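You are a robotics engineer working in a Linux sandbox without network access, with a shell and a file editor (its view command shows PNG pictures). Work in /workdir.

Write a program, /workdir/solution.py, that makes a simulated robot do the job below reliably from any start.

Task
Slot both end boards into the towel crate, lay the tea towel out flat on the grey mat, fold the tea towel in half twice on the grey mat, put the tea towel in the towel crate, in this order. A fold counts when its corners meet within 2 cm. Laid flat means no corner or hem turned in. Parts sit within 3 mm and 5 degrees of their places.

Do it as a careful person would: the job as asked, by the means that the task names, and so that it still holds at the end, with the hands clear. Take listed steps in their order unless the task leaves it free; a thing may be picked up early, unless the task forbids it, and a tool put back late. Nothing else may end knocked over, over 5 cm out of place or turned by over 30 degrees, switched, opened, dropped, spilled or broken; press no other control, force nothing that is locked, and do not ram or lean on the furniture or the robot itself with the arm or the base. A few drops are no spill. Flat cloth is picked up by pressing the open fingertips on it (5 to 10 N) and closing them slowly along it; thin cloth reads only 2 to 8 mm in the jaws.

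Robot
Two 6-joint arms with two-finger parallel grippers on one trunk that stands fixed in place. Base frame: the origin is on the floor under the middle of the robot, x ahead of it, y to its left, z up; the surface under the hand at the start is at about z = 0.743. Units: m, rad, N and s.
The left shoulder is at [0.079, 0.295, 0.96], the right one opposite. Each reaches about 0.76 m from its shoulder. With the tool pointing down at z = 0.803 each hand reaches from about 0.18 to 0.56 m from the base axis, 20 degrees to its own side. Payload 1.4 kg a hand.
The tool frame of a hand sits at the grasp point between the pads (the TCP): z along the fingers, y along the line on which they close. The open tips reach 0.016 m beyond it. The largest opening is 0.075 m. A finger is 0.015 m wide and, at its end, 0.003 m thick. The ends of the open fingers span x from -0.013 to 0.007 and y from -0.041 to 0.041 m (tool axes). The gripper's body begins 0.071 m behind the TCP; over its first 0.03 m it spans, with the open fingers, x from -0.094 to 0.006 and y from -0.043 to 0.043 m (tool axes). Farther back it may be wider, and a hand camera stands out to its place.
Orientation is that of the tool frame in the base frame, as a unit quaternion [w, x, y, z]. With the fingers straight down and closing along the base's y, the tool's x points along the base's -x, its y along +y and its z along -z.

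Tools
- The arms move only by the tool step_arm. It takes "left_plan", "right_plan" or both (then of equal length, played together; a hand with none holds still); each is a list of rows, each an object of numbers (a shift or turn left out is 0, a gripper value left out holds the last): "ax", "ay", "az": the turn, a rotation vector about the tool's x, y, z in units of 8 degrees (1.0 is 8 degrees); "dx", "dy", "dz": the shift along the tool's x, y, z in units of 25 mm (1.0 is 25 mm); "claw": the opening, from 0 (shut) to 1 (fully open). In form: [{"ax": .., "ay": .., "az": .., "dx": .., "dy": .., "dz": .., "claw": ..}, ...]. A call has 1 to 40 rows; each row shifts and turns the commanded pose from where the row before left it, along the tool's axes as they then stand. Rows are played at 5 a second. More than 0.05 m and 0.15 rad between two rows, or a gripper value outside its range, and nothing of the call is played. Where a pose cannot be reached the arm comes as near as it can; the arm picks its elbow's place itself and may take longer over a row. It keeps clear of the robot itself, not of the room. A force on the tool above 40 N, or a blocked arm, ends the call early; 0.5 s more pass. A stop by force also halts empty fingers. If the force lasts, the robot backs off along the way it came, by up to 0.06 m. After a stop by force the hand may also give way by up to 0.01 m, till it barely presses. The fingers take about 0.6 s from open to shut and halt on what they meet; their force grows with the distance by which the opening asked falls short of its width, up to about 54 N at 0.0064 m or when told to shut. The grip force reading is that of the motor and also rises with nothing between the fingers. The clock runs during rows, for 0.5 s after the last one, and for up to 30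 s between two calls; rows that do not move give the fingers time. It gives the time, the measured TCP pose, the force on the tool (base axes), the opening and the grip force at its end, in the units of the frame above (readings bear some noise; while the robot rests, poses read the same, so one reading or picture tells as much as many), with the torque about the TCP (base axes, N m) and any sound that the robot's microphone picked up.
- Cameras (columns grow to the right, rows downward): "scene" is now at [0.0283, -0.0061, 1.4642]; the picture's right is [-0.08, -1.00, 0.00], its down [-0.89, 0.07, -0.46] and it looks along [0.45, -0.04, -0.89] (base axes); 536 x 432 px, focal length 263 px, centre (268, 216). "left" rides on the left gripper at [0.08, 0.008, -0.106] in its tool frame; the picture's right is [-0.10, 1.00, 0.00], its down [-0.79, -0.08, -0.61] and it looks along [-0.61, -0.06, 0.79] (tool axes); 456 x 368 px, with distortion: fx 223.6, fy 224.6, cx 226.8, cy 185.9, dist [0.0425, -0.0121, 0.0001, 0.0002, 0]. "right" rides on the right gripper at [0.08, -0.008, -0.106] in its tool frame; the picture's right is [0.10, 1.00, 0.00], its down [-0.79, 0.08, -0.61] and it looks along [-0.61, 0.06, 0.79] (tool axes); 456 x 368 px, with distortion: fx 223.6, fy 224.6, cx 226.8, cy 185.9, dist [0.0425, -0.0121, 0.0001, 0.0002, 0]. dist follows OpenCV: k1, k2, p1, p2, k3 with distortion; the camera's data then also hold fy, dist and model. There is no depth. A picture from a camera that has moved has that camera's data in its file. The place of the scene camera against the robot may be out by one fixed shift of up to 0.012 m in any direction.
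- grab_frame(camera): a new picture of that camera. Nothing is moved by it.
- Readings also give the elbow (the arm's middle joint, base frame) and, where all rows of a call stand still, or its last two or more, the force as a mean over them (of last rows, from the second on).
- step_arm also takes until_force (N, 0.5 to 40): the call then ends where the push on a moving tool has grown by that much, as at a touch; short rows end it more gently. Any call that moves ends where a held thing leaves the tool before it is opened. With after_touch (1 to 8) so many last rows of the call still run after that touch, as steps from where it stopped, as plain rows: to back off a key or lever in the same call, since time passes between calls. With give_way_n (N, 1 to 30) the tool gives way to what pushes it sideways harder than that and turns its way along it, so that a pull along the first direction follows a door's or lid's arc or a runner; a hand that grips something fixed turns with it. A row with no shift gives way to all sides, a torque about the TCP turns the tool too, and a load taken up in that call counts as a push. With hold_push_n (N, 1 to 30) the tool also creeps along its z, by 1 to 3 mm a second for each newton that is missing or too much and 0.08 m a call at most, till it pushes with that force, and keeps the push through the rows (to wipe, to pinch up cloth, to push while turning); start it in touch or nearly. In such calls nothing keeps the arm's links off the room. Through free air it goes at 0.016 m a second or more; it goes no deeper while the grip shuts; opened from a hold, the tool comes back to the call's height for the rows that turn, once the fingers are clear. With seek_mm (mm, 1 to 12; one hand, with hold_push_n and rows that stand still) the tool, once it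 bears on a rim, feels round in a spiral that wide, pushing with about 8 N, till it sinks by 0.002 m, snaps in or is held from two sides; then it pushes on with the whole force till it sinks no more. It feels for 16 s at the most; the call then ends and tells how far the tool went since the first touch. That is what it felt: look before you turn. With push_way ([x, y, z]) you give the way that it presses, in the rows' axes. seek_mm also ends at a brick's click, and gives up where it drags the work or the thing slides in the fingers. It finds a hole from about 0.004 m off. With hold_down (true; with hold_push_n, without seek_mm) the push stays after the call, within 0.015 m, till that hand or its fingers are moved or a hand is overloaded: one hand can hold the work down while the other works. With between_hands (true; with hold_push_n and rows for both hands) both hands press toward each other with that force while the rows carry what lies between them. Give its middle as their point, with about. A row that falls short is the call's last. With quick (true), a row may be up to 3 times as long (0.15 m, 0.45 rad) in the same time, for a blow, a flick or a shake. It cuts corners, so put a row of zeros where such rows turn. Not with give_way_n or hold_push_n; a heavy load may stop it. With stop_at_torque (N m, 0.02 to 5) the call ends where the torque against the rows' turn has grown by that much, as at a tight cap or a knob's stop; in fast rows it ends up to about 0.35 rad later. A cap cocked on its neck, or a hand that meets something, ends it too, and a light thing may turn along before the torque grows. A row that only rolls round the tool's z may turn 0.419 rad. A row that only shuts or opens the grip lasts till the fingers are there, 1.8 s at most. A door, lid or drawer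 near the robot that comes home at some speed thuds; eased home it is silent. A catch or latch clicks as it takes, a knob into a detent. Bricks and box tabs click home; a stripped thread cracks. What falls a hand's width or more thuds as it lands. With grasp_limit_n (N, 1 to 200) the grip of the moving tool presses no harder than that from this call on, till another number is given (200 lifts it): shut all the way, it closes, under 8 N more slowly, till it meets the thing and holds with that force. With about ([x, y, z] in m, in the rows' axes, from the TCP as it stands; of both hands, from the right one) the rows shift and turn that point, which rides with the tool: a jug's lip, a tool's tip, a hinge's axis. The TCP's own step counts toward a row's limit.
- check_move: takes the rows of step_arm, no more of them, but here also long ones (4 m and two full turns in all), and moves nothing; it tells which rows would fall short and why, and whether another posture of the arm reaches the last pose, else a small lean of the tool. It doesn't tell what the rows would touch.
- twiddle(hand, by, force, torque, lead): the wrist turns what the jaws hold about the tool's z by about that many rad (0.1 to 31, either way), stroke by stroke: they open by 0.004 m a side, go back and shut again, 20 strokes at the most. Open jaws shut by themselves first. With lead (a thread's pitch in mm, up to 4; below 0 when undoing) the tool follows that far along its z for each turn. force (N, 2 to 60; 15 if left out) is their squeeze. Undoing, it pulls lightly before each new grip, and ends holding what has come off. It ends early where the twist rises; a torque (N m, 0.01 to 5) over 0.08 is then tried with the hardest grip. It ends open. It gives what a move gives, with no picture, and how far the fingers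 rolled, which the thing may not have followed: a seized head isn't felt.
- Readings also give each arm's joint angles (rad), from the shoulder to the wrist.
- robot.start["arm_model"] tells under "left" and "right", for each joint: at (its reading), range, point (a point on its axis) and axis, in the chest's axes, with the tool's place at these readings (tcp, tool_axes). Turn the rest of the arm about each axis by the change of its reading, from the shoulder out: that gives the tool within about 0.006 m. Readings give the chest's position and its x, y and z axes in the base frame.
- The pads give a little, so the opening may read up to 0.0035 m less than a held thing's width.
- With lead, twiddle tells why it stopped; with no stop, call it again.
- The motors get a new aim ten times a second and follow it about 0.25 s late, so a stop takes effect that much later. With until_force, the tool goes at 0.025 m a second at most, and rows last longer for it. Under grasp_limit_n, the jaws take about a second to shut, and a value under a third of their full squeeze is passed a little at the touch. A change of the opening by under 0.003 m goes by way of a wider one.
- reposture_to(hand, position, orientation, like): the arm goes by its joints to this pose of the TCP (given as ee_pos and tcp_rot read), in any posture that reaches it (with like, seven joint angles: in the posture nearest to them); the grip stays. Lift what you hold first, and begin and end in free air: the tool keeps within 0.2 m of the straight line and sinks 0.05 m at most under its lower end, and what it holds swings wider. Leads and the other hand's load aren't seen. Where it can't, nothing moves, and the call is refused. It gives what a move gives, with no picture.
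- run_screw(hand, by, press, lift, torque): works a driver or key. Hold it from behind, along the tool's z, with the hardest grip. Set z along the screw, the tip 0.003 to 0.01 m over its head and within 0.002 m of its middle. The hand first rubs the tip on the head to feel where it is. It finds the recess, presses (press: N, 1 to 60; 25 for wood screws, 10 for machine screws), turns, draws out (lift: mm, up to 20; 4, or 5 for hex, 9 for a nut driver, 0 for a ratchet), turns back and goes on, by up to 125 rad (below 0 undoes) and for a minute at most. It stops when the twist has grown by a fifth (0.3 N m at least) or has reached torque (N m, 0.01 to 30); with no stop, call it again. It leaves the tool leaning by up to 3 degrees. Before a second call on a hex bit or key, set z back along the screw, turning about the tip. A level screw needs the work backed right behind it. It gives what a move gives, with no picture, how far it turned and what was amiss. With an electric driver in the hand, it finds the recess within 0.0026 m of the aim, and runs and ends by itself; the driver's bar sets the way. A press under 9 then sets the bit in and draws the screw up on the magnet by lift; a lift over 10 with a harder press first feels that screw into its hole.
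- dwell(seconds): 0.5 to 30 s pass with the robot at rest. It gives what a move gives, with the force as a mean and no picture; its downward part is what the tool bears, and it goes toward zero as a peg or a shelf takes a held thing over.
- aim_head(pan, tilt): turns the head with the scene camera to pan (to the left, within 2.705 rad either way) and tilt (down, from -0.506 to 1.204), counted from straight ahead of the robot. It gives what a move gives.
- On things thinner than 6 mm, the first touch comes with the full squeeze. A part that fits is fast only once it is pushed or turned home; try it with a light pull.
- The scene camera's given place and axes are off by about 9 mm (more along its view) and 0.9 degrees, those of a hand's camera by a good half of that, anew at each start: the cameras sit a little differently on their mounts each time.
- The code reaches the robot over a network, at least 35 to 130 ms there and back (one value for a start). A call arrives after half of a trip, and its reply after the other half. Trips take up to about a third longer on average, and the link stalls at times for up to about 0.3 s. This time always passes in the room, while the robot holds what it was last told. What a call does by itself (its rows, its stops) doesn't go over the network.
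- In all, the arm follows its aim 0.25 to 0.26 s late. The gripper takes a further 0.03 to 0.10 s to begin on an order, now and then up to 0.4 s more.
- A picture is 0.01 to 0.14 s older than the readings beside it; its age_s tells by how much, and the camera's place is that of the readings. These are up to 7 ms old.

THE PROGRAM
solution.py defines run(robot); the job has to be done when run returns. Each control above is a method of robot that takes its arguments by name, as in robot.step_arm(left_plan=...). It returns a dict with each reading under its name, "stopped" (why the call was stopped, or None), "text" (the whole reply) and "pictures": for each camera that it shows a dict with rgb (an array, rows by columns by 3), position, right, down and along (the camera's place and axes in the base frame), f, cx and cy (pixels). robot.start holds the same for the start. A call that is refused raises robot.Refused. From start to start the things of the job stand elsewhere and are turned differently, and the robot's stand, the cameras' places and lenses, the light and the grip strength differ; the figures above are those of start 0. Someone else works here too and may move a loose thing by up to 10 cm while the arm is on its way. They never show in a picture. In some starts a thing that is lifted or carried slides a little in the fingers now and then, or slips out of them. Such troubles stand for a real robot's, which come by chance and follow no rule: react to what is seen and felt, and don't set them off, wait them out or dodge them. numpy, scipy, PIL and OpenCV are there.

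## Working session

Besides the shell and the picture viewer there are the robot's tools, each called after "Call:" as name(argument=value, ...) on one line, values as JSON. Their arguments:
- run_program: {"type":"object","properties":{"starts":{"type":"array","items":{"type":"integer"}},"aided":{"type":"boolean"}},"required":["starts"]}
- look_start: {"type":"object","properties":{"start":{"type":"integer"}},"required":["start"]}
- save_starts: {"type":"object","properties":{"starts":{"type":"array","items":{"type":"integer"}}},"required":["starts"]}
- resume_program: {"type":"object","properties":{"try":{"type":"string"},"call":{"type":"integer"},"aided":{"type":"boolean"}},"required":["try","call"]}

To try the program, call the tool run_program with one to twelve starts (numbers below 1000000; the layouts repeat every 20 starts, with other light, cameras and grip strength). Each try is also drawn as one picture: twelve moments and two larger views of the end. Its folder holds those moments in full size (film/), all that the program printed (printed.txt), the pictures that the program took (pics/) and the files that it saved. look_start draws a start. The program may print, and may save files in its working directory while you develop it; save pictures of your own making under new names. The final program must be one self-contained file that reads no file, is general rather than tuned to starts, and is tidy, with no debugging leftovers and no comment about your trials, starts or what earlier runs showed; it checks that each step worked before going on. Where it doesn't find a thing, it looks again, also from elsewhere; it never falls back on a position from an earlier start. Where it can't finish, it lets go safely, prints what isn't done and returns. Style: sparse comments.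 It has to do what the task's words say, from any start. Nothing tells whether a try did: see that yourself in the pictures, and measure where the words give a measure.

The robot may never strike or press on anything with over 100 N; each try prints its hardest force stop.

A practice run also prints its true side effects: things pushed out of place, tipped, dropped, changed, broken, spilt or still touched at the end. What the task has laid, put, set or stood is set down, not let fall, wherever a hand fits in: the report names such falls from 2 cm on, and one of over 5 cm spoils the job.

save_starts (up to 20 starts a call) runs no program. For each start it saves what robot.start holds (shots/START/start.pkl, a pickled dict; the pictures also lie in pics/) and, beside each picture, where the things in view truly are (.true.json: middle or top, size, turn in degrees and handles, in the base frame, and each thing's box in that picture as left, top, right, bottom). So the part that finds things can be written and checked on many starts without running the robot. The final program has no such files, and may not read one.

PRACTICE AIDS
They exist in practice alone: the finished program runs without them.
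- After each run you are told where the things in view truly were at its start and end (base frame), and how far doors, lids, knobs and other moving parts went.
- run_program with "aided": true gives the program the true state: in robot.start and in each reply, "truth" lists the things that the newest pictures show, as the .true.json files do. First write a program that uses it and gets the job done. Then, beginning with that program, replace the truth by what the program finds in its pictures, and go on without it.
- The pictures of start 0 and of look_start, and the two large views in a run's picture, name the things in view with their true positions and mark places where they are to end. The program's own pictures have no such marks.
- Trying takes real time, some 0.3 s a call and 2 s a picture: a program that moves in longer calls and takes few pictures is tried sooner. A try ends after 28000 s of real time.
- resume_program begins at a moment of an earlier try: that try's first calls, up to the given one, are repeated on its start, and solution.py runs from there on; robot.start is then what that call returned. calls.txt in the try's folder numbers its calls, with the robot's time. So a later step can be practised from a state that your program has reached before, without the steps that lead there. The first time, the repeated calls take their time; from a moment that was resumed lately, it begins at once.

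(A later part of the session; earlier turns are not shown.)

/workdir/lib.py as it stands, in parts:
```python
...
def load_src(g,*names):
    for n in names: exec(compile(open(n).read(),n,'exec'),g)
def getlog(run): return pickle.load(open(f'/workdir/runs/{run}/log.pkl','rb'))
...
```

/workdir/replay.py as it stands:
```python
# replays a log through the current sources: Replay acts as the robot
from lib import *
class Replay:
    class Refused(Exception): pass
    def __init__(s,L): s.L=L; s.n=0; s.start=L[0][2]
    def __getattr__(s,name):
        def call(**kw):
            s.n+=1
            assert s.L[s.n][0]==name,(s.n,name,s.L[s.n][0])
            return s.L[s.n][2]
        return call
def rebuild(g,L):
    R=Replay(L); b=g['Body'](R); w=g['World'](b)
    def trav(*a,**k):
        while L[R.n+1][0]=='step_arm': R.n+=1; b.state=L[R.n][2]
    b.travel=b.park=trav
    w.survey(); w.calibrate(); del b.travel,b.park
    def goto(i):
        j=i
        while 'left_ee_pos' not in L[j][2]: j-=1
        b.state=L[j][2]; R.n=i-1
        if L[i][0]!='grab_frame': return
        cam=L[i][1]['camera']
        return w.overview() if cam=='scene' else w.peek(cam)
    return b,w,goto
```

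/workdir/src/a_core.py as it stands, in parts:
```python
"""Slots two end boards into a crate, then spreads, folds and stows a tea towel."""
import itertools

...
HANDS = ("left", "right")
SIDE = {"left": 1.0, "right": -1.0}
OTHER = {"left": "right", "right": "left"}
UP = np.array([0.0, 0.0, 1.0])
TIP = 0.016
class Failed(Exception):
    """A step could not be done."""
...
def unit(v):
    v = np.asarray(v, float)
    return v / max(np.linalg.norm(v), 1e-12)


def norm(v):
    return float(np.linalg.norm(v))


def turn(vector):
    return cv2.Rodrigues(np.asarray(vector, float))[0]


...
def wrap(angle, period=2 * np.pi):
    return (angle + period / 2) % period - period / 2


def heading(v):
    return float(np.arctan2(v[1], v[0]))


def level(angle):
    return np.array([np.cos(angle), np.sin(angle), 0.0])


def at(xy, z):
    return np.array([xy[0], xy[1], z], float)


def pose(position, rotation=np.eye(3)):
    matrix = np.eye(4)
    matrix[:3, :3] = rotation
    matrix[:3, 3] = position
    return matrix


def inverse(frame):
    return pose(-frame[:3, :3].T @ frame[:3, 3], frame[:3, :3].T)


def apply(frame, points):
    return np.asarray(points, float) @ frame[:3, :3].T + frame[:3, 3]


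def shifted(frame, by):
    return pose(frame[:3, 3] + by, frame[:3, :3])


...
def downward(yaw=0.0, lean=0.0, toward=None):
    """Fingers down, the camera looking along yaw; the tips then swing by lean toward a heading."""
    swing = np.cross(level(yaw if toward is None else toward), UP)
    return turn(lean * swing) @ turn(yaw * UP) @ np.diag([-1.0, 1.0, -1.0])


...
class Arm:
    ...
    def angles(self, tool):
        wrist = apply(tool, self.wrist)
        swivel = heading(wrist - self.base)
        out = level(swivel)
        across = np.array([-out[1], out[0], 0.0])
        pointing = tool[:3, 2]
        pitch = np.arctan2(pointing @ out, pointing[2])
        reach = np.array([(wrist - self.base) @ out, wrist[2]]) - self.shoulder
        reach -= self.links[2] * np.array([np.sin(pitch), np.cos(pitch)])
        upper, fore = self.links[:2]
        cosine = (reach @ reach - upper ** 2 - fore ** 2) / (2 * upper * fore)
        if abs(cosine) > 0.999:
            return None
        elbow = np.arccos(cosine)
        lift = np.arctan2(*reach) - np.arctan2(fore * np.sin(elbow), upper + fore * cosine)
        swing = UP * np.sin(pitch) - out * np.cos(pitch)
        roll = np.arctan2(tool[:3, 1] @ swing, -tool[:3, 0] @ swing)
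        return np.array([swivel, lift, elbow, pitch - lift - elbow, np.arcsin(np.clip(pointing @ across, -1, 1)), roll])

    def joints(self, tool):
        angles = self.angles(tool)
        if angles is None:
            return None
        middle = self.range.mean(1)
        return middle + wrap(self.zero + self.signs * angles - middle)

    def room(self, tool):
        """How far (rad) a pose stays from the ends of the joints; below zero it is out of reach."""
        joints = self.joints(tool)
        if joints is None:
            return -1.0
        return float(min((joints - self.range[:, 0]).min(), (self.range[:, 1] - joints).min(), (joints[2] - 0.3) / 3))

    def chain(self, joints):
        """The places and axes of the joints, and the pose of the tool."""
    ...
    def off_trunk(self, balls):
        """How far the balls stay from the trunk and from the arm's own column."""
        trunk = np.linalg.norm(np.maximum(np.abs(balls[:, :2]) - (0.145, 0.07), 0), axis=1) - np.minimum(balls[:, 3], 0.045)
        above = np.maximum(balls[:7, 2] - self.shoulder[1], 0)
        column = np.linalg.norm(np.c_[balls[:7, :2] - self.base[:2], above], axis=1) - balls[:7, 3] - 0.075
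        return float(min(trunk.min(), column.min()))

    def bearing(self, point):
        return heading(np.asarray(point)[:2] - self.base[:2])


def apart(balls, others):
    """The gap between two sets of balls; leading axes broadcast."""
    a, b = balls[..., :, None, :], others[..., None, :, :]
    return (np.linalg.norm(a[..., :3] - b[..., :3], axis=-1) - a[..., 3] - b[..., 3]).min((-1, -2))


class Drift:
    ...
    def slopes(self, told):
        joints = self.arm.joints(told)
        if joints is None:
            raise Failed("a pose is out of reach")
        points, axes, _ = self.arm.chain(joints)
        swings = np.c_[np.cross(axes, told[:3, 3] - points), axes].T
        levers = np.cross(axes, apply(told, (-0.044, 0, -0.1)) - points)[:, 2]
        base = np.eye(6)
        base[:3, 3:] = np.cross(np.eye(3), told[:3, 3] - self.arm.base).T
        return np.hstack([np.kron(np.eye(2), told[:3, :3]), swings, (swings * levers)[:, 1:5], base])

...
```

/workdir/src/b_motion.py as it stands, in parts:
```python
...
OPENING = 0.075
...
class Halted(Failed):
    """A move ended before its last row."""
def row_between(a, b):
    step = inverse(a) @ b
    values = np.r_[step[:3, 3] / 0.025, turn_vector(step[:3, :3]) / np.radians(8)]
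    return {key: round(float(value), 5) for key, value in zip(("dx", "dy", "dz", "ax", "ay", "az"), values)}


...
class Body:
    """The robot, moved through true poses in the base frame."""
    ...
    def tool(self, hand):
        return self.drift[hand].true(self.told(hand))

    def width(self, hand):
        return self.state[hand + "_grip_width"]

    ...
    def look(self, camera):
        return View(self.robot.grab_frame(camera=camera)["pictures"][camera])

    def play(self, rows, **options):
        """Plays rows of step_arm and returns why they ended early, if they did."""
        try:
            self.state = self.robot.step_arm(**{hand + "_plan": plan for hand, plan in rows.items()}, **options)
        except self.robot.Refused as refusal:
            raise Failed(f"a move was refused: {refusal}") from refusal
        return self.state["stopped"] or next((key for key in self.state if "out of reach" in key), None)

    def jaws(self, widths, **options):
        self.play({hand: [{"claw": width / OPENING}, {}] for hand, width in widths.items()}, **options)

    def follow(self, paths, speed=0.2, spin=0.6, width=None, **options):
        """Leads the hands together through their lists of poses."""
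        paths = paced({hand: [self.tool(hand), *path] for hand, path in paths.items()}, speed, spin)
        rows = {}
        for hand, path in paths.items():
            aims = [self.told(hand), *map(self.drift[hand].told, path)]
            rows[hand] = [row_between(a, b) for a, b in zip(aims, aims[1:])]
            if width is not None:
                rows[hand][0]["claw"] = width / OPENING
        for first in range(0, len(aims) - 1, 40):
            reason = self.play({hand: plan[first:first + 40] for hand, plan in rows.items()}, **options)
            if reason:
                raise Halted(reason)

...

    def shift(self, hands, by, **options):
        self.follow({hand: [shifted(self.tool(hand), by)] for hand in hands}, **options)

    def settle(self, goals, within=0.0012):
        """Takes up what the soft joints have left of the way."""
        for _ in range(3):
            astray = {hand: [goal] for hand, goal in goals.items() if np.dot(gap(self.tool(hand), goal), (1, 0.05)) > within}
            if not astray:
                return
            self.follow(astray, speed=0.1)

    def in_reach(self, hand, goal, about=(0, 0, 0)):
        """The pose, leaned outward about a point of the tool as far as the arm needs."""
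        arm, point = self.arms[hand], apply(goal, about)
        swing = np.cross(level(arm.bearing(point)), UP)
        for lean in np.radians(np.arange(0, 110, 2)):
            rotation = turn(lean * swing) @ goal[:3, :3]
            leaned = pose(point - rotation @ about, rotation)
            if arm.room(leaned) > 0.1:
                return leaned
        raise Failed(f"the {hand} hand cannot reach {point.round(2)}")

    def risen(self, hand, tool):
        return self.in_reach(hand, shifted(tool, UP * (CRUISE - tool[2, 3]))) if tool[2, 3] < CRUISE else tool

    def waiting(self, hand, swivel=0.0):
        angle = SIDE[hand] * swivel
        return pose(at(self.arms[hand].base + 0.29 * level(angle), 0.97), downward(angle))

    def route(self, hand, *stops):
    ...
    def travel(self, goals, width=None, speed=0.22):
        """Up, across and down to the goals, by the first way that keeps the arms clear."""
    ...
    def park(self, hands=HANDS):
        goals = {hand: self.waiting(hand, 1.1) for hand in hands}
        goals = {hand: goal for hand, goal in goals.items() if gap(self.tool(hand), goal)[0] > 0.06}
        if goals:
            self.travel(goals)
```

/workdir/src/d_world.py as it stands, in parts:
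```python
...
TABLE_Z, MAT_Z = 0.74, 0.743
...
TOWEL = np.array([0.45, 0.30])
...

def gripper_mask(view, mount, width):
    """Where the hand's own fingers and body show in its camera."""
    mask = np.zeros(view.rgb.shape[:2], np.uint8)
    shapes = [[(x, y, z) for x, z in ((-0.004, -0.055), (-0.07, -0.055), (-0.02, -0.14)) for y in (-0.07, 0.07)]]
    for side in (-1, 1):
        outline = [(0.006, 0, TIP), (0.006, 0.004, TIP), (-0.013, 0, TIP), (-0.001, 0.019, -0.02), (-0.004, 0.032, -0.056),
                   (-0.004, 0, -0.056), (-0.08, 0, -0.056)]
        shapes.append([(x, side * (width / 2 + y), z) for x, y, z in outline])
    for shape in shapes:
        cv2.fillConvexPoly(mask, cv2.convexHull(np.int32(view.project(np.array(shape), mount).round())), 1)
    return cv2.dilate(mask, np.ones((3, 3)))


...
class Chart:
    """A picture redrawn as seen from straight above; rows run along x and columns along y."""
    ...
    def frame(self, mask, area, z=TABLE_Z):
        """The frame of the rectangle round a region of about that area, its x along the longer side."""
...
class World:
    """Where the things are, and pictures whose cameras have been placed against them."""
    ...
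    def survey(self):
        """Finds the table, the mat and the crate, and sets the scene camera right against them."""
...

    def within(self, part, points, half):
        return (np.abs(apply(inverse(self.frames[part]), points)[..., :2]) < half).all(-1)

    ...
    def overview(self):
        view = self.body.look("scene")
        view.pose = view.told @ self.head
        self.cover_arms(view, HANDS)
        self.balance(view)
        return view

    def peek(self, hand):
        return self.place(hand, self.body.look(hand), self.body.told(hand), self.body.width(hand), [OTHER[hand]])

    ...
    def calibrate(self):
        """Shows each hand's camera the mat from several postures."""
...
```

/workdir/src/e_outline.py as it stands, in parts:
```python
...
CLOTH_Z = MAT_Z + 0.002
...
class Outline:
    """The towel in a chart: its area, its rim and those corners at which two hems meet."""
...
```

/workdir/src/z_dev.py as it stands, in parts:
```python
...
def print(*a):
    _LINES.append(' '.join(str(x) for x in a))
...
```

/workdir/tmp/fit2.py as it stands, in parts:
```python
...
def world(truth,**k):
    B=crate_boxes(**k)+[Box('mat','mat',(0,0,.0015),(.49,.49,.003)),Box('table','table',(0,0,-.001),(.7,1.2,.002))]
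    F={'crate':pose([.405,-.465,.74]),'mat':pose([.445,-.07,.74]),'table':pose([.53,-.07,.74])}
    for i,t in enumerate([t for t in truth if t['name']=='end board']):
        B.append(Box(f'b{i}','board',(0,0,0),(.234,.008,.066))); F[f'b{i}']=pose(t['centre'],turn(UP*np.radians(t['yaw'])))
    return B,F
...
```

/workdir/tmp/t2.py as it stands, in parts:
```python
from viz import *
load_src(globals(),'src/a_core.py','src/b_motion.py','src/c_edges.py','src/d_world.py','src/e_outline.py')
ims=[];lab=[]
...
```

View /workdir/tmp/v.png

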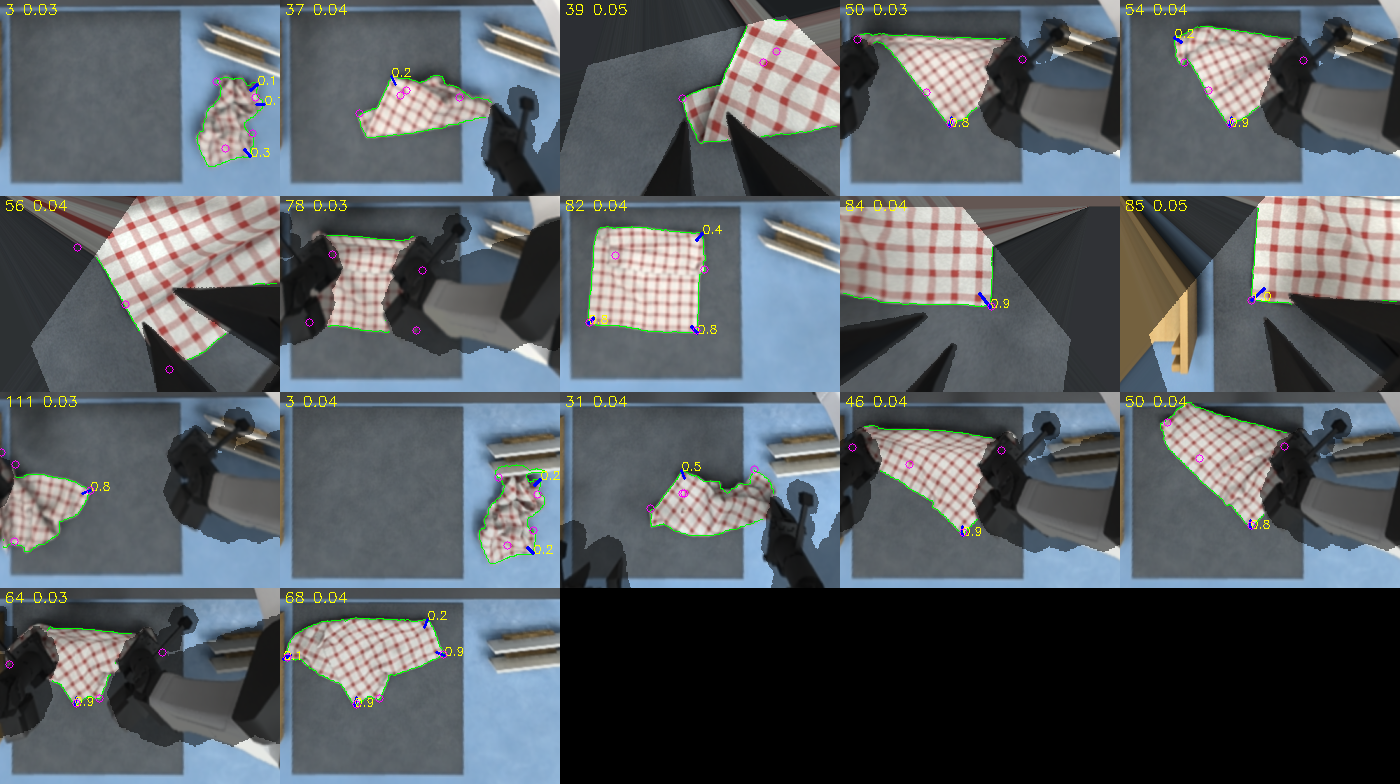

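```bash
cd /workdir && python3 - <<'EOF'
s=open('src/b_motion.py').read()
a=s.index("    def in_reach("); b=s.index("    def risen(")
s=s[:a]+'''    def in_reach(self, hand, goal, about=(0, 0, 0)):
        """The pose, leaned about a point of the tool as far as the arm's reach or the trunk demands."""
        arm, point = self.arms[hand], apply(goal, about)
        swing = np.cross(level(arm.bearing(point)), UP)
        near = norm((point - arm.base)[:2]) < 0.33
        found = []
        for lean in np.radians([*range(0, -27 * near, -3), *range(0, 110, 2)]):
            rotation = turn(lean * swing) @ goal[:3, :3]
            leaned = pose(point - rotation @ about, rotation)
            if arm.room(leaned) > 0.1:
                found.append((arm.off_trunk(arm.balls(leaned, 0.0)), leaned))
                if found[-1][0] > 0.012 or len(found) > 9:
                    return max(found, key=lambda option: option[0])[1]
        if not found:
            raise Failed(f"the {hand} hand cannot reach {point.round(2)}")
        return found[0][1]

'''+s[b:]
a=s.index("    def shift("); b=s.index("    def settle(")
s=s[:a]+'''    def rows(self, hand, by, count=1):
        """Rows that shift the commanded pose, wherever the hand itself is held back."""
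        told = self.told(hand)
        return [row_between(told, shifted(told, np.asarray(by) / count)) for _ in range(count)]

    def give(self, hand):
        """How far (m) the command must sink below a surface for each newton of push."""
        return 0.0042 * norm((self.told(hand)[:3, 3] - self.arms[hand].base)[:2])

'''+s[b:]
s=s.replace("            if reason:\n                raise Halted(reason)","            if reason:\n                raise Halted(reason + str(self.state.get(reason, '')))")
open('src/b_motion.py','w').write(s)
s=open('src/a_core.py').read()
s=s.replace('''        if abs(cosine) > 0.999:
            return None
''','''        cosine = np.clip(cosine, -0.999, 0.999)
''').replace('''        angles = self.angles(tool)
        if angles is None:
            return None
        middle = self.range.mean(1)
        return middle + wrap(self.zero + self.signs * angles - middle)''','''        middle = self.range.mean(1)
        return middle + wrap(self.zero + self.signs * self.angles(tool) - middle)''').replace('''        if joints is None:
            return -1.0
''','').replace('''        joints = self.arm.joints(told)
        if joints is None:
            raise Failed("a pose is out of reach")
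        points, axes, _ = self.arm.chain(joints)''','''        points, axes, _ = self.arm.chain(self.arm.joints(told))''')
s=s.replace('''        cosine = (reach @ reach - upper ** 2 - fore ** 2) / (2 * upper * fore)
        cosine = np.clip(cosine, -0.999, 0.999)''','''        cosine = np.clip((reach @ reach - upper ** 2 - fore ** 2) / (2 * upper * fore), -0.999, 0.999)''')
open('src/a_core.py','w').write(s)
s=open('src/d_world.py').read()
s=s.replace('''def gripper_mask(''','''def hand_outline(width):
    """Points along the outer edges of the fingers, the gripper's body and the camera, in the tool frame."""
    tip, half = (0, 0.003, TIP), np.array([0, width / 2, 0])
    lines = [np.linspace(half + tip + np.array([x, 0, 0]), half + root, 12)
             for x, root in ((0.007, (0, 0.032, -0.056)), (-0.008, (-0.08, 0.012, -0.056)), (0, (-0.04, 0.03, -0.056)))]
    lines += [np.linspace((-0.094, 0, -0.071), (-0.094, 0.045, -0.071), 5), np.linspace((0.1, 0.022, -0.09), (0.115, 0.022, -0.115), 4)]
    points = np.vstack(lines)
    return np.vstack([points, points * (1, -1, 1)])


def gripper_mask(''')
s=s.replace('''    def within(self''','''    def off_things(self, tool, width):
        """How far a hand stays from the walls of the crate and from the boards."""
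        points = apply(tool, hand_outline(width))
        gaps = []
        for box in self.boxes:
            if box.part in self.frames and box.half[2] > 0.005 and not box.fine:
                beyond = np.abs(apply(inverse(self.frames[box.part]), points) - box.centre) - box.half
                gaps.append((np.linalg.norm(np.maximum(beyond, 0), axis=1) + np.minimum(beyond.max(1), 0)).min())
        return min(gaps)

    def within(self''')
open('src/d_world.py','w').write(s)
EOF
cat > src/f_cloth.py <<'EOF'


# ---------------------------------------------------------------- handling cloth

PINCH = np.array([0.0, 0.0, TIP])
HELD = 0.0008
V = dict(width=0.035, margin=0.004, inset=0.011, kind=0.0, press=0.0)


def tips_at(point, rotation):
    return pose(point - rotation @ PINCH, rotation)


class Hold:
    """A way to pinch the cloth: where, at what yaw, how wide, and the corner by which to aim."""

    def __init__(self, point, yaw, width, cost=0.0, corner=None):
        self.point, self.yaw, self.width, self.cost, self.corner = at(point, MAT_Z), yaw, width, cost, corner
        self.pose = self.balls = None


class Hands:
    """What the two hands can do with cloth."""

    def __init__(self, world):
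        self.world, self.body = world, world.body

    def tip(self, hand):
        return apply(self.body.tool(hand), PINCH)

    def holds(self, hand):
        return HELD < self.body.width(hand) < 0.02

    def outline(self):
        return Outline(Chart(self.world.overview(), CLOTH_Z, self.world.frames["table"][:3, 3] - (0.04, 0, 0), (0.78, 1.2), 0.002))

    def close_up(self, hand, point):
        return Outline(Chart(self.world.peek(hand), CLOTH_Z, point, 0.22, 0.001))

    def posed(self, hand, holds):
        """Those holds that the hand can take, each with the best lean."""
        arm, able = self.body.arms[hand], []
        for hold, lean in itertools.product(holds, np.radians(range(-20, 41, 5))):
            goal = tips_at(hold.point + UP * 0.007 * abs(np.sin(lean)), downward(hold.yaw, lean))
            if min(arm.room(goal), arm.room(shifted(goal, UP * 0.035))) < 0.07:
                continue
            balls = arm.balls(goal, hold.width)
            room = min(arm.off_trunk(balls), self.world.off_things(goal, hold.width))
            if room > 0.004:
                option = copy.copy(hold)
                option.pose, option.balls = goal, balls
                option.cost += (lean - 0.1) ** 2 + 30 * max(0.02 - room, 0)
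                able.append(option)
        return able

    def choose(self, holds):
        """The cheapest hold for each hand that keeps the arms apart, and the cost; None if there is none."""
        able = {hand: self.posed(hand, options) for hand, options in holds.items()}
        if not all(able.values()):
            return None, np.inf
        balls = [np.array([hold.balls for hold in able[hand]] if hand in able else
                          [self.body.arms[hand].balls(self.body.tool(hand), self.body.width(hand))]) for hand in HANDS]
        left, right = (np.array([hold.cost for hold in able[hand]] if hand in able else [0.0]) for hand in HANDS)
        room = apart(balls[0][:, None], balls[1][None])
        cost = np.where(room > 0.004, left[:, None] + right[None] + 30 * np.maximum(0.025 - room, 0), np.inf)
        best = dict(zip(HANDS, np.unravel_index(cost.argmin(), cost.shape)))
        return ({hand: able[hand][best[hand]] for hand in able} if np.isfinite(cost.min()) else None), cost.min()

    def aimed(self, hand, hold):
        """The pose of a hold, set right by a look from close by."""
        outline = self.close_up(hand, hold.point)
        if hold.corner is not None:
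            for corner in outline.corners:
                if norm(corner.point - hold.corner.point) < 0.02 and corner.inward @ hold.corner.inward > 0.85:
                    return shifted(hold.pose, corner.point - hold.corner.point)
        if np.linalg.norm(outline.points - hold.point, axis=1).min(initial=1) > 0.012:
            raise Failed("the towel is no longer where it was seen")
        return hold.pose

    def pinch(self, holds, push=5.0):
        """Presses the open fingertips on the cloth, shuts them and lifts a little."""
        body = self.body
        body.travel({hand: body.in_reach(hand, shifted(hold.pose, UP * 0.06), PINCH) for hand, hold in holds.items()}, width=OPENING)
        goals = {hand: shifted(self.aimed(hand, hold), UP * 0.016) for hand, hold in holds.items()}
        body.follow({hand: [goal] for hand, goal in goals.items()}, speed=0.07, width={hand: hold.width for hand, hold in holds.items()})
        body.settle(goals, within=0.002)
        rows = {}
        for hand, hold in holds.items():
            sink = body.tool(hand)[2, 3] - goals[hand][2, 3] + 0.016 + push * body.give(hand)
            rows[hand] = body.rows(hand, -UP * sink, 3) + [{}, {}] + [{"claw": share * hold.width / OPENING} for share in (0.8, 0.6, 0.4, 0.2, 0)]
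        if body.play(rows):
            body.jaws(dict.fromkeys(holds, 0.0))
        body.play({hand: body.rows(hand, UP * (0.025 + push * body.give(hand)), 3) for hand in holds})
        note('pinch', {h: (mm(v.point), round(np.degrees(v.yaw)), v.width, body.width(h)) for h, v in holds.items()})
        self.check(holds)

    def check(self, hands):
        for hand in hands:
            if not self.holds(hand):
                raise Failed(f"the {hand} hand holds no cloth")

    def carry(self, paths, speed=0.18):
        """Leads the fingertips through lists of (point, yaw) or (point, yaw, lean)."""
        body = self.body
        paths = {hand: [body.in_reach(hand, tips_at(np.array(point), downward(*turned)), PINCH) for point, *turned in path]
                 for hand, path in paths.items()}
        body.follow(paths, speed=speed)
        self.check(paths)

    def tauten(self):
        """Draws the hands apart till the cloth between them is taut; returns its span."""
        body = self.body
        span = first = norm(self.tip("left") - self.tip("right"))
        way = unit(self.tip("left") - self.tip("right"))
        for steps in range(1, 16):
            body.play({hand: body.rows(hand, SIDE[hand] * 0.015 * way) for hand in HANDS})
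            self.check(HANDS)
            span = norm(self.tip("left") - self.tip("right"))
            lag = first + 0.03 * steps - span
            if lag > 0.016 or span > norm(TOWEL):
                break
        body.play({hand: body.rows(hand, -SIDE[hand] * lag / 2 * way) for hand in HANDS})
        note('taut', first, span, lag, norm(self.tip("left") - self.tip("right")))
        return norm(self.tip("left") - self.tip("right"))

    def let_go(self, hands, width=0.045):
        body = self.body
        body.jaws(dict.fromkeys(hands, width))
        body.follow({hand: [body.in_reach(hand, shifted(body.tool(hand), UP * 0.07), PINCH)] for hand in hands}, speed=0.12)

    def unpinch(self, outward, width, push):
        """Sets a pinched hem down and lets its pleats out toward the corners."""
        body, rows = self.body, {}
        for hand, way in outward.items():
            sink = self.tip(hand)[2] - MAT_Z - 0.007 * abs(body.tool(hand)[2, 0]) + (push * body.give(hand) if push > 0 else push)
            spread = body.rows(hand, way * width / 2, 5)
            for count, row in enumerate(spread, 1):
                row["claw"] = count / 5 * width / OPENING
            rows[hand] = body.rows(hand, -UP * sink, 2) + [{}] + spread + [{}, {}] + body.rows(hand, UP * 0.035, 3)
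        body.play(rows)
        body.follow({hand: [body.in_reach(hand, shifted(body.tool(hand), UP * 0.04), PINCH)] for hand in outward}, width=OPENING)
EOF
python3 - <<'EOF'
s=open('/workdir/src/b_motion.py').read()
s=s.replace('''rows[hand][0]["claw"] = width / OPENING''','''rows[hand][0]["claw"] = (width[hand] if isinstance(width, dict) else width) / OPENING''')
open('/workdir/src/b_motion.py','w').write(s)
EOF
sed -i 's/^import itertools$/import copy\nimport itertools/' src/a_core.py
cat > src/g_spread.py <<'EOF'


# ---------------------------------------------------------------- laying the towel out

def corner_holds(hand, corner, partner):
    """Holds that pinch a corner along the hem that runs toward the other hand."""
    holds = []
    for side in (-1, 1):
        hem = level(heading(corner.inward) + side * np.pi / 4)
        other = level(heading(corner.inward) - side * np.pi / 4)
        point = corner.point + hem * (V['margin'] + V['width'] / 2) + other * V['inset']
        holds += [Hold(point, heading(hem) + turned, V['width'], corner=corner) for turned in (-np.pi / 2, np.pi / 2)]
    point = corner.point + corner.inward * (V['margin'] + 0.003 + V['width'] / 2)
    holds += [Hold(point, heading(corner.inward) + turned, V['width'], corner=corner) for turned in (-np.pi / 2, np.pi / 2)]
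    point = corner.point + corner.inward * (V['margin'] + V['width'] / 2)
    holds += [Hold(point, heading(corner.inward) + turned, V['width'], corner=corner) for turned in (0, np.pi)]
    for hold in holds:
        hold.cost = abs(wrap(hold.yaw - heading(partner - corner.point) - SIDE[hand] * (np.pi / 2 + V['kind'])))
    return [hold for hold in holds if hold.cost < 2.0]


def rough_holds(outline, rim_point):
    """Wide holds just inside a point of the rim."""
    near = outline.points[np.linalg.norm(outline.points - rim_point, axis=1) < 0.06]
    inward = unit(near.mean(0) - rim_point)
    return [Hold(rim_point + 0.028 * inward, heading(inward) + turned, 0.06, 0.5 * abs(np.cos(turned))) for turned in np.arange(8) * np.pi / 4]


class Spreader:
    """Opens the towel by hanging it from ever better holds and drawing it over the mat."""

    def __init__(self, hands):
        self.hands, self.world, self.body = hands, hands.world, hands.body
        self.middle = self.world.frames["mat"][:3, 3]

    def take_anywhere(self, outline):
        centre = outline.points.mean(0)
        best = None, np.inf
        for hand, angle in itertools.product(HANDS, np.arange(8) * np.pi / 4):
            point = outline.rim[(outline.rim @ level(angle)).argmax()]
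            holds, cost = self.hands.choose({hand: rough_holds(outline, point)})
            cost += 2 * norm((point - self.body.arms[hand].base)[:2]) - 10 * norm(point - centre)
            best = min(best, (holds, cost), key=lambda option: option[1])
        if best[0] is None:
            raise Failed("the towel is out of reach")
        self.hands.pinch(best[0])
        return next(iter(best[0]))

    def trail(self, hand):
        """Hangs the towel from one hand and draws it over the mat, so that its lowest corner trails."""
        hands, side, y = self.hands, SIDE[hand], self.middle[1]
        start = hands.tip(hand)
        hands.carry({hand: [(at(start, 0.9), 0), ((0.46, start[1], 1.1), 0), ((0.5, y + side * 0.2, 1.22), -side * 0.4),
                            ((0.52, y - side * 0.03, 1.2), -side * 0.7)]}, speed=0.22)
        self.body.look('scene')
        hands.carry({hand: [((0.52, y - side * 0.03, 1.14), -side * 0.7), ((0.48, y + side * 0.12, 1.02), -side * 0.5),
                            ((0.44, y + side * 0.27, 0.92), -side * 0.3), ((0.42, y + side * 0.38, 0.9), 0)]}, speed=0.15)
        for _ in range(3):
            outline, tip = hands.outline(), hands.tip(hand)
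            tail = outline.rim[(outline.rim[:, 1] * side).argmin()]
            short = side * (y + side * 0.05 - tail[1])
            note('tail', mm(tail), short)
            if short < 0.02 or abs(tip[1]) > 0.5:
                break
            hands.carry({hand: [(tip + (0, side * short, 0), 0)]}, speed=0.12)
        return outline, tail

    def take_tail(self, hand, outline, tail):
        hands = self.hands
        corners = [corner for corner in outline.corners if corner.quality > 0.55 and norm(corner.point - tail) < 0.06]
        holds = corner_holds(hand, corners[0], hands.tip(OTHER[hand])) if corners else []
        for hold in rough_holds(outline, tail):
            hold.cost += 2
            holds.append(hold)
        holds, _ = hands.choose({hand: holds})
        if holds is None:
            raise Failed("the towel's end is out of reach")
        hands.pinch(holds)

    def pair(self, x, y, z, span):
        return {hand: ((x, y + SIDE[hand] * span / 2, z), SIDE[hand] * V['kind']) for hand in HANDS}

    def draw(self, stops, speed=0.18):
        self.hands.carry({hand: [self.pair(*stop)[hand] for stop in stops] for hand in HANDS}, speed)

    def hang(self):
        """Lifts the towel between both hands; returns the span between them."""
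        hands = self.hands
        tips = {hand: hands.tip(hand) for hand in HANDS}
        centre, across = sum(tips.values()) / 2, tips["left"] - tips["right"]
        turned, span = wrap(heading(across) - np.pi / 2), norm(across) - 0.01
        paths = {hand: [] for hand in HANDS}
        for share in np.linspace(0, 1, 7)[1:]:
            middle = at(centre + share ** 1.5 * ((0.5, self.middle[1], 0) - centre), centre[2] + share * (1.13 - centre[2]))
            for hand in HANDS:
                yaw = heading(self.body.tool(hand)[:3, 1]) - np.pi / 2
                paths[hand].append((middle + SIDE[hand] * span / 2 * level(np.pi / 2 + turned * (1 - share)),
                                    wrap(yaw) * (1 - share) + share * SIDE[hand] * V['kind']))
        hands.carry(paths)
        return hands.tauten()

    def lay_toward(self, span, y):
        drop = TOWEL[0] if span < 0.32 else TOWEL[1]
        top = min(MAT_Z + drop + 0.02, 1.2)
        line = np.linspace((0.64, y, top, span), (0.26, y, MAT_Z + 0.02, span), 8)
        if span < 0.32:
            line = np.r_[np.linspace((0.56, y, top, span), (0.28, y, 0.92, span), 6), [(0.26, y, MAT_Z + 0.03, span)]]
        self.draw([(0.52, y, top + 0.01, span), line[0]])
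        self.body.look('scene')
        self.draw(line[1:], speed=0.14)

    def lay_away(self, span):
        y = self.middle[1]
        far = self.middle[0] + 0.13
        line = np.linspace((far - 0.33, y, MAT_Z + TOWEL[1] + 0.02, span), (far - V['inset'], y, MAT_Z + 0.015, span), 8)
        self.draw([(0.4, y, 1.11, span), line[0]])
        self.body.look('scene')
        self.draw(line[1:], speed=0.14)

    def take_neighbour(self, hand):
        """Pinches a corner that shares a hem, best a long one, with what the other hand holds."""
        hands = self.hands
        self.body.park([hand])
        held = at(hands.tip(OTHER[hand]), CLOTH_Z)
        best = None, np.inf
        for corner in hands.outline().corners:
            away = held - corner.point
            if corner.quality < 0.45 or norm(away) < 0.18:
                continue
            holds, cost = hands.choose({hand: corner_holds(hand, corner, held)})
            askew = abs(np.arccos(np.clip(unit(away) @ corner.inward, -1, 1)) - np.pi / 4)
            cost = 0.2 * cost + 3 * askew + 3 * abs(norm(away) - 0.42) - corner.quality
            note('  corner', mm(corner.point), corner.quality, norm(away), askew, cost)
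            best = min(best, (holds, cost), key=lambda option: option[1])
        if best[0] is None:
            raise Failed("no further corner of the towel shows")
        hands.pinch(best[0])

    def hem_pair(self, outline):
        """Holds for two corners at the ends of one hem, if there are such."""
        best = None, np.inf
        for a, b in itertools.permutations([corner for corner in outline.corners if corner.quality > 0.5], 2):
            way, length = unit(b.point - a.point), norm(b.point - a.point)
            mirrored = a.inward - 2 * (a.inward @ way) * way
            if way[1] > -0.3 or abs(a.inward @ way - 0.707) > 0.2 or mirrored @ b.inward < 0.9 or np.abs(length - TOWEL).min() > 0.03:
                continue
            holds, cost = self.hands.choose({"left": corner_holds("left", a, b.point), "right": corner_holds("right", b, a.point)})
            cost += 5 * (length < 0.38) - 10 * (a.point[0] + b.point[0]) / 2
            best = min(best, (holds, cost), key=lambda option: option[1])
        return best[0]

    def open_up(self, outline):
        hands = self.hands
        holds = self.hem_pair(outline)
        if holds:
            hands.pinch(holds)
            older, sure = "right", 2
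        else:
            older, sure = self.take_anywhere(outline), 1
            self.take_tail(OTHER[older], *self.trail(older))
        for _ in range(4):
            span = self.hang()
            if sure > 1 and 0.34 < span < 0.445:
                self.lay_toward(span, self.middle[1])
                break
            self.lay_toward(span, self.middle[1] + SIDE[older] * (0.25 - span / 2) + 0.03)
            hands.let_go([older])
            self.take_neighbour(older)
            older, sure = OTHER[older], sure + 1
        hands.let_go(HANDS)

    def put_down(self):
        """Lays whatever is held on the mat and lets go."""
        hands = self.hands
        held = [hand for hand in HANDS if hands.holds(hand)]
        if len(held) == 1 and hands.tip(held[0])[2] > 0.8:
            hand = held[0]
            self.body.park([OTHER[hand]])
            hands.carry({hand: [((0.45, self.middle[1], 1.05), 0), ((0.3, self.middle[1] + SIDE[hand] * 0.15, 0.77), 0)]})
        elif held and hands.tip(held[0])[2] > 0.8:
            self.lay_toward(min(norm(hands.tip("left") - hands.tip("right")), 0.42), self.middle[1])
        hands.let_go([hand for hand in HANDS if hand in held or hands.tip(hand)[2] < 0.82] or HANDS)
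EOF
cat >> src/z_dev.py <<'EOF'
def mm(a): return np.int32(np.round(np.array(a)*1000)).tolist()
def true_frame(w):
    m=w.frames['mat']; h=heading(m[:3,0]); return m@pose([0,0,0],turn(UP*(wrap(h,np.pi/2)-h)))@pose([-.445,.07,-.74])
def towel_truth(w):
    for n,kw,o in SPY.log[::-1]:
        for t in o.get('truth',[]):
            if t['name']=='tea towel': return apply(true_frame(w),t['own_corners']),t['lies_open']
    return np.zeros((4,3)),0
def seed(): return int(abs(SPY.start['pictures']['scene']['rgb'].astype(int).sum()))
EOF
cat > tmp/x3.py <<'EOF'

def run(robot):
    b=Body(robot); w=World(b); w.survey(); w.calibrate(); H=Hands(w); S=Spreader(H)
    rng=np.random.default_rng(seed())
    def rep(t): c,o=towel_truth(w); note(t,mm(c),o)
    done=0
    while SPY.time<330:
        try:
            b.park(); o=H.outline(); rep('look %.2f'%(o.area/TOWEL.prod()))
            V.update(width=.035,margin=.004,kind=0.)
            holds=S.hem_pair(o)
            if holds and norm(holds['left'].point-holds['right'].point)>.35 and o.area>.8*TOWEL.prod():
                V.update(width=float(rng.choice([.03,.04])),margin=float(rng.choice([.004,.004,-.004])),kind=float(rng.choice([0,0,-.785,.785])),press=float(rng.choice([3,-.005])))
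                note('VAR',V); holds=S.hem_pair(o)
                H.pinch(holds); b.look('left'); b.look('right')
                span=S.hang(); S.lay_away(span); b.look('left'); b.look('right')
                H.unpinch({h:level(SIDE[h]*(np.pi/2+V['kind']))*(V['kind']<=0) for h in HANDS},V['width'],V['press']); b.look('left'); b.look('right'); rep('RESULT')
            else: S.open_up(o)
        except Failed as e:
            note('failed',e); rep('')
            try: S.put_down()
            except Failed as e: note('failed again',e); b.jaws({h:.05 for h in HANDS})
    b.park(); b.look('scene')
EOF
./mk src/e_outline.py src/f_cloth.py src/g_spread.py tmp/x3.py
cat > fake.py <<'EOF'
# kinematic stand-in for the robot, to catch crashes before a run
from replay import *
def fake_world(g,run='009_start13'):
    L=getlog(run); b,w,goto=rebuild(g,L); pose,turn,Rot=g['pose'],g['turn'],g['Rotation']
    class F:
        class Refused(Exception): pass
        rows=0; worst=1
        def step_arm(s,**kw):
            st=dict(b.state); st['stopped']=None; TT={}
            for h in g['HANDS']:
                T=b.told(h); TT[h]=[T]
                for r in kw.get(h+'_plan',[]):
                    d=np.array([r.get(k,0) for k in('dx','dy','dz')])*.025; a=np.radians(8)*np.array([r.get(k,0) for k in('ax','ay','az')])
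                    assert np.linalg.norm(d)<.05*(1+2*('quick' in kw)) and np.linalg.norm(a)<.15,(d,a)
                    T=T@pose(d,turn(a)); TT[h].append(T)
                    if 'claw' in r: st[h+'_grip_width']=max(r['claw']*.075,s.held)
                    A=b.arms[h]
                    if A.room(T)<.02 or A.off_trunk(A.balls(T,0))<0: print('  tight',h,T[:3,3].round(3),round(A.room(T),2),round(A.off_trunk(A.balls(T,0)),3))
                x,y,z,ww=Rot.from_matrix(T[:3,:3]).as_quat(); st[h+'_tcp_rot']=[ww,x,y,z]; st[h+'_ee_pos']=T[:3,3].tolist()
            B=[np.array([b.arms[h].balls(T,0.02) for T in TT[h]]) for h in g['HANDS']]
            if g['apart'](*B).min()<0: print('  arms close',g['apart'](*B).min().round(3))
            s.rows+=max(map(len,TT.values()))+2
            return st
        held=.002
        def grab_frame(s,camera): return [o for n,kw,o in L if n=='grab_frame' and kw['camera']==camera][0]
    return L,b,w,goto,F()
EOF
cat > tmp/t4.py <<'EOF'
from fake import *
load_src(globals(),'src/a_core.py','src/b_motion.py','src/c_edges.py','src/d_world.py','src/e_outline.py','src/f_cloth.py','src/g_spread.py')
note=print
def mm(a): return np.int32(np.round(np.array(a)*1000)).tolist()
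L,b,w,goto,F=fake_world(globals())
H=Hands(w); S=Spreader(H); O={}
for i in (3,37,54,82):
    v=goto(i); O[i]=Outline(Chart(v,CLOTH_Z,(.5,-.07),(.78,1.2),.002))
goto(3); b.robot=F; H.aimed=lambda h,hold:hold.pose; H.tauten=lambda:.42
t=time.time()
h=S.take_anywhere(O[3]); H.outline=lambda:O[37]; print(time.time()-t)
S.take_tail('right',*S.trail(h)); S.hang(); S.lay_toward(.42,0.0); H.let_go(['left']); H.outline=lambda:O[54]; S.take_neighbour('left')
S.hang(); S.lay_toward(.26,-.16); H.let_go(HANDS); b.park(); print('pair')
H.pinch(S.hem_pair(O[82])); S.hang(); S.lay_toward(.39,-.07)
for k in (0,-.785,.785): print(k); V['kind']=k; S.hang(); S.lay_away(.39); H.unpinch({h:level(0) for h in HANDS},.03,3)
print(F.rows/5,time.time()-t)
EOF
./py tmp/t4.py 2>&1 | cut -c1-160 | awk 'NR<200' | awk '/tight/{c++; if(c%4!=1) next} {print}'
```

```text
pinch {'left': ([426, 361, 743], 46, 0.06, 0.002)}
0.6702160835266113
tail [502, -126, 745] 0.09861576020283665
tail [502, -126, 745] 0.09861576020283665
tail [502, -126, 745] 0.09861576020283665
pinch {'right': ([513, -100, 743], 338, 0.06, 0.002)}
  corner [530, -39, 745] 0.8943595712391481 0.3194470928038641 0.012729933005946714 -0.5395583044647287
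pinch {'left': ([506, -41, 743], -58, 0.035, 0.002)}
  tight left [ 0.263 -0.03   0.849] 0.44 -0.001
  tight left [ 0.255 -0.031  0.794] 0.47 -0.009
  tight left [ 0.256 -0.029  0.907] 0.4 -0.009
pair
pinch {'left': ([549, 21, 743], -3, 0.035, 0.002), 'right': ([523, -248, 743], -6, 0.035, 0.002)}
0
  tight right [ 0.576 -0.265  0.759] -0.01 0.245
-0.785
Traceback (most recent call last):
  File "/workdir/tmp/t4.py", line 15, in <module>
    for k in (0,-.785,.785): print(k); V['kind']=k; S.hang(); S.lay_away(.39); H.unpinch({h:level(0) for h in HANDS},.03,3)
                                                    ~~~~~~^^
  File "src/g_spread.py", line 99, in hang
    hands.carry(paths)
    ~~~~~~~~~~~^^^^^^^
  File "src/f_cloth.py", line 108, in carry
    self.check(paths)
    ~~~~~~~~~~^^^^^^^
  File "src/f_cloth.py", line 100, in check
    raise Failed(f"the {hand} hand holds no cloth")
Failed: the left hand holds no cloth
```

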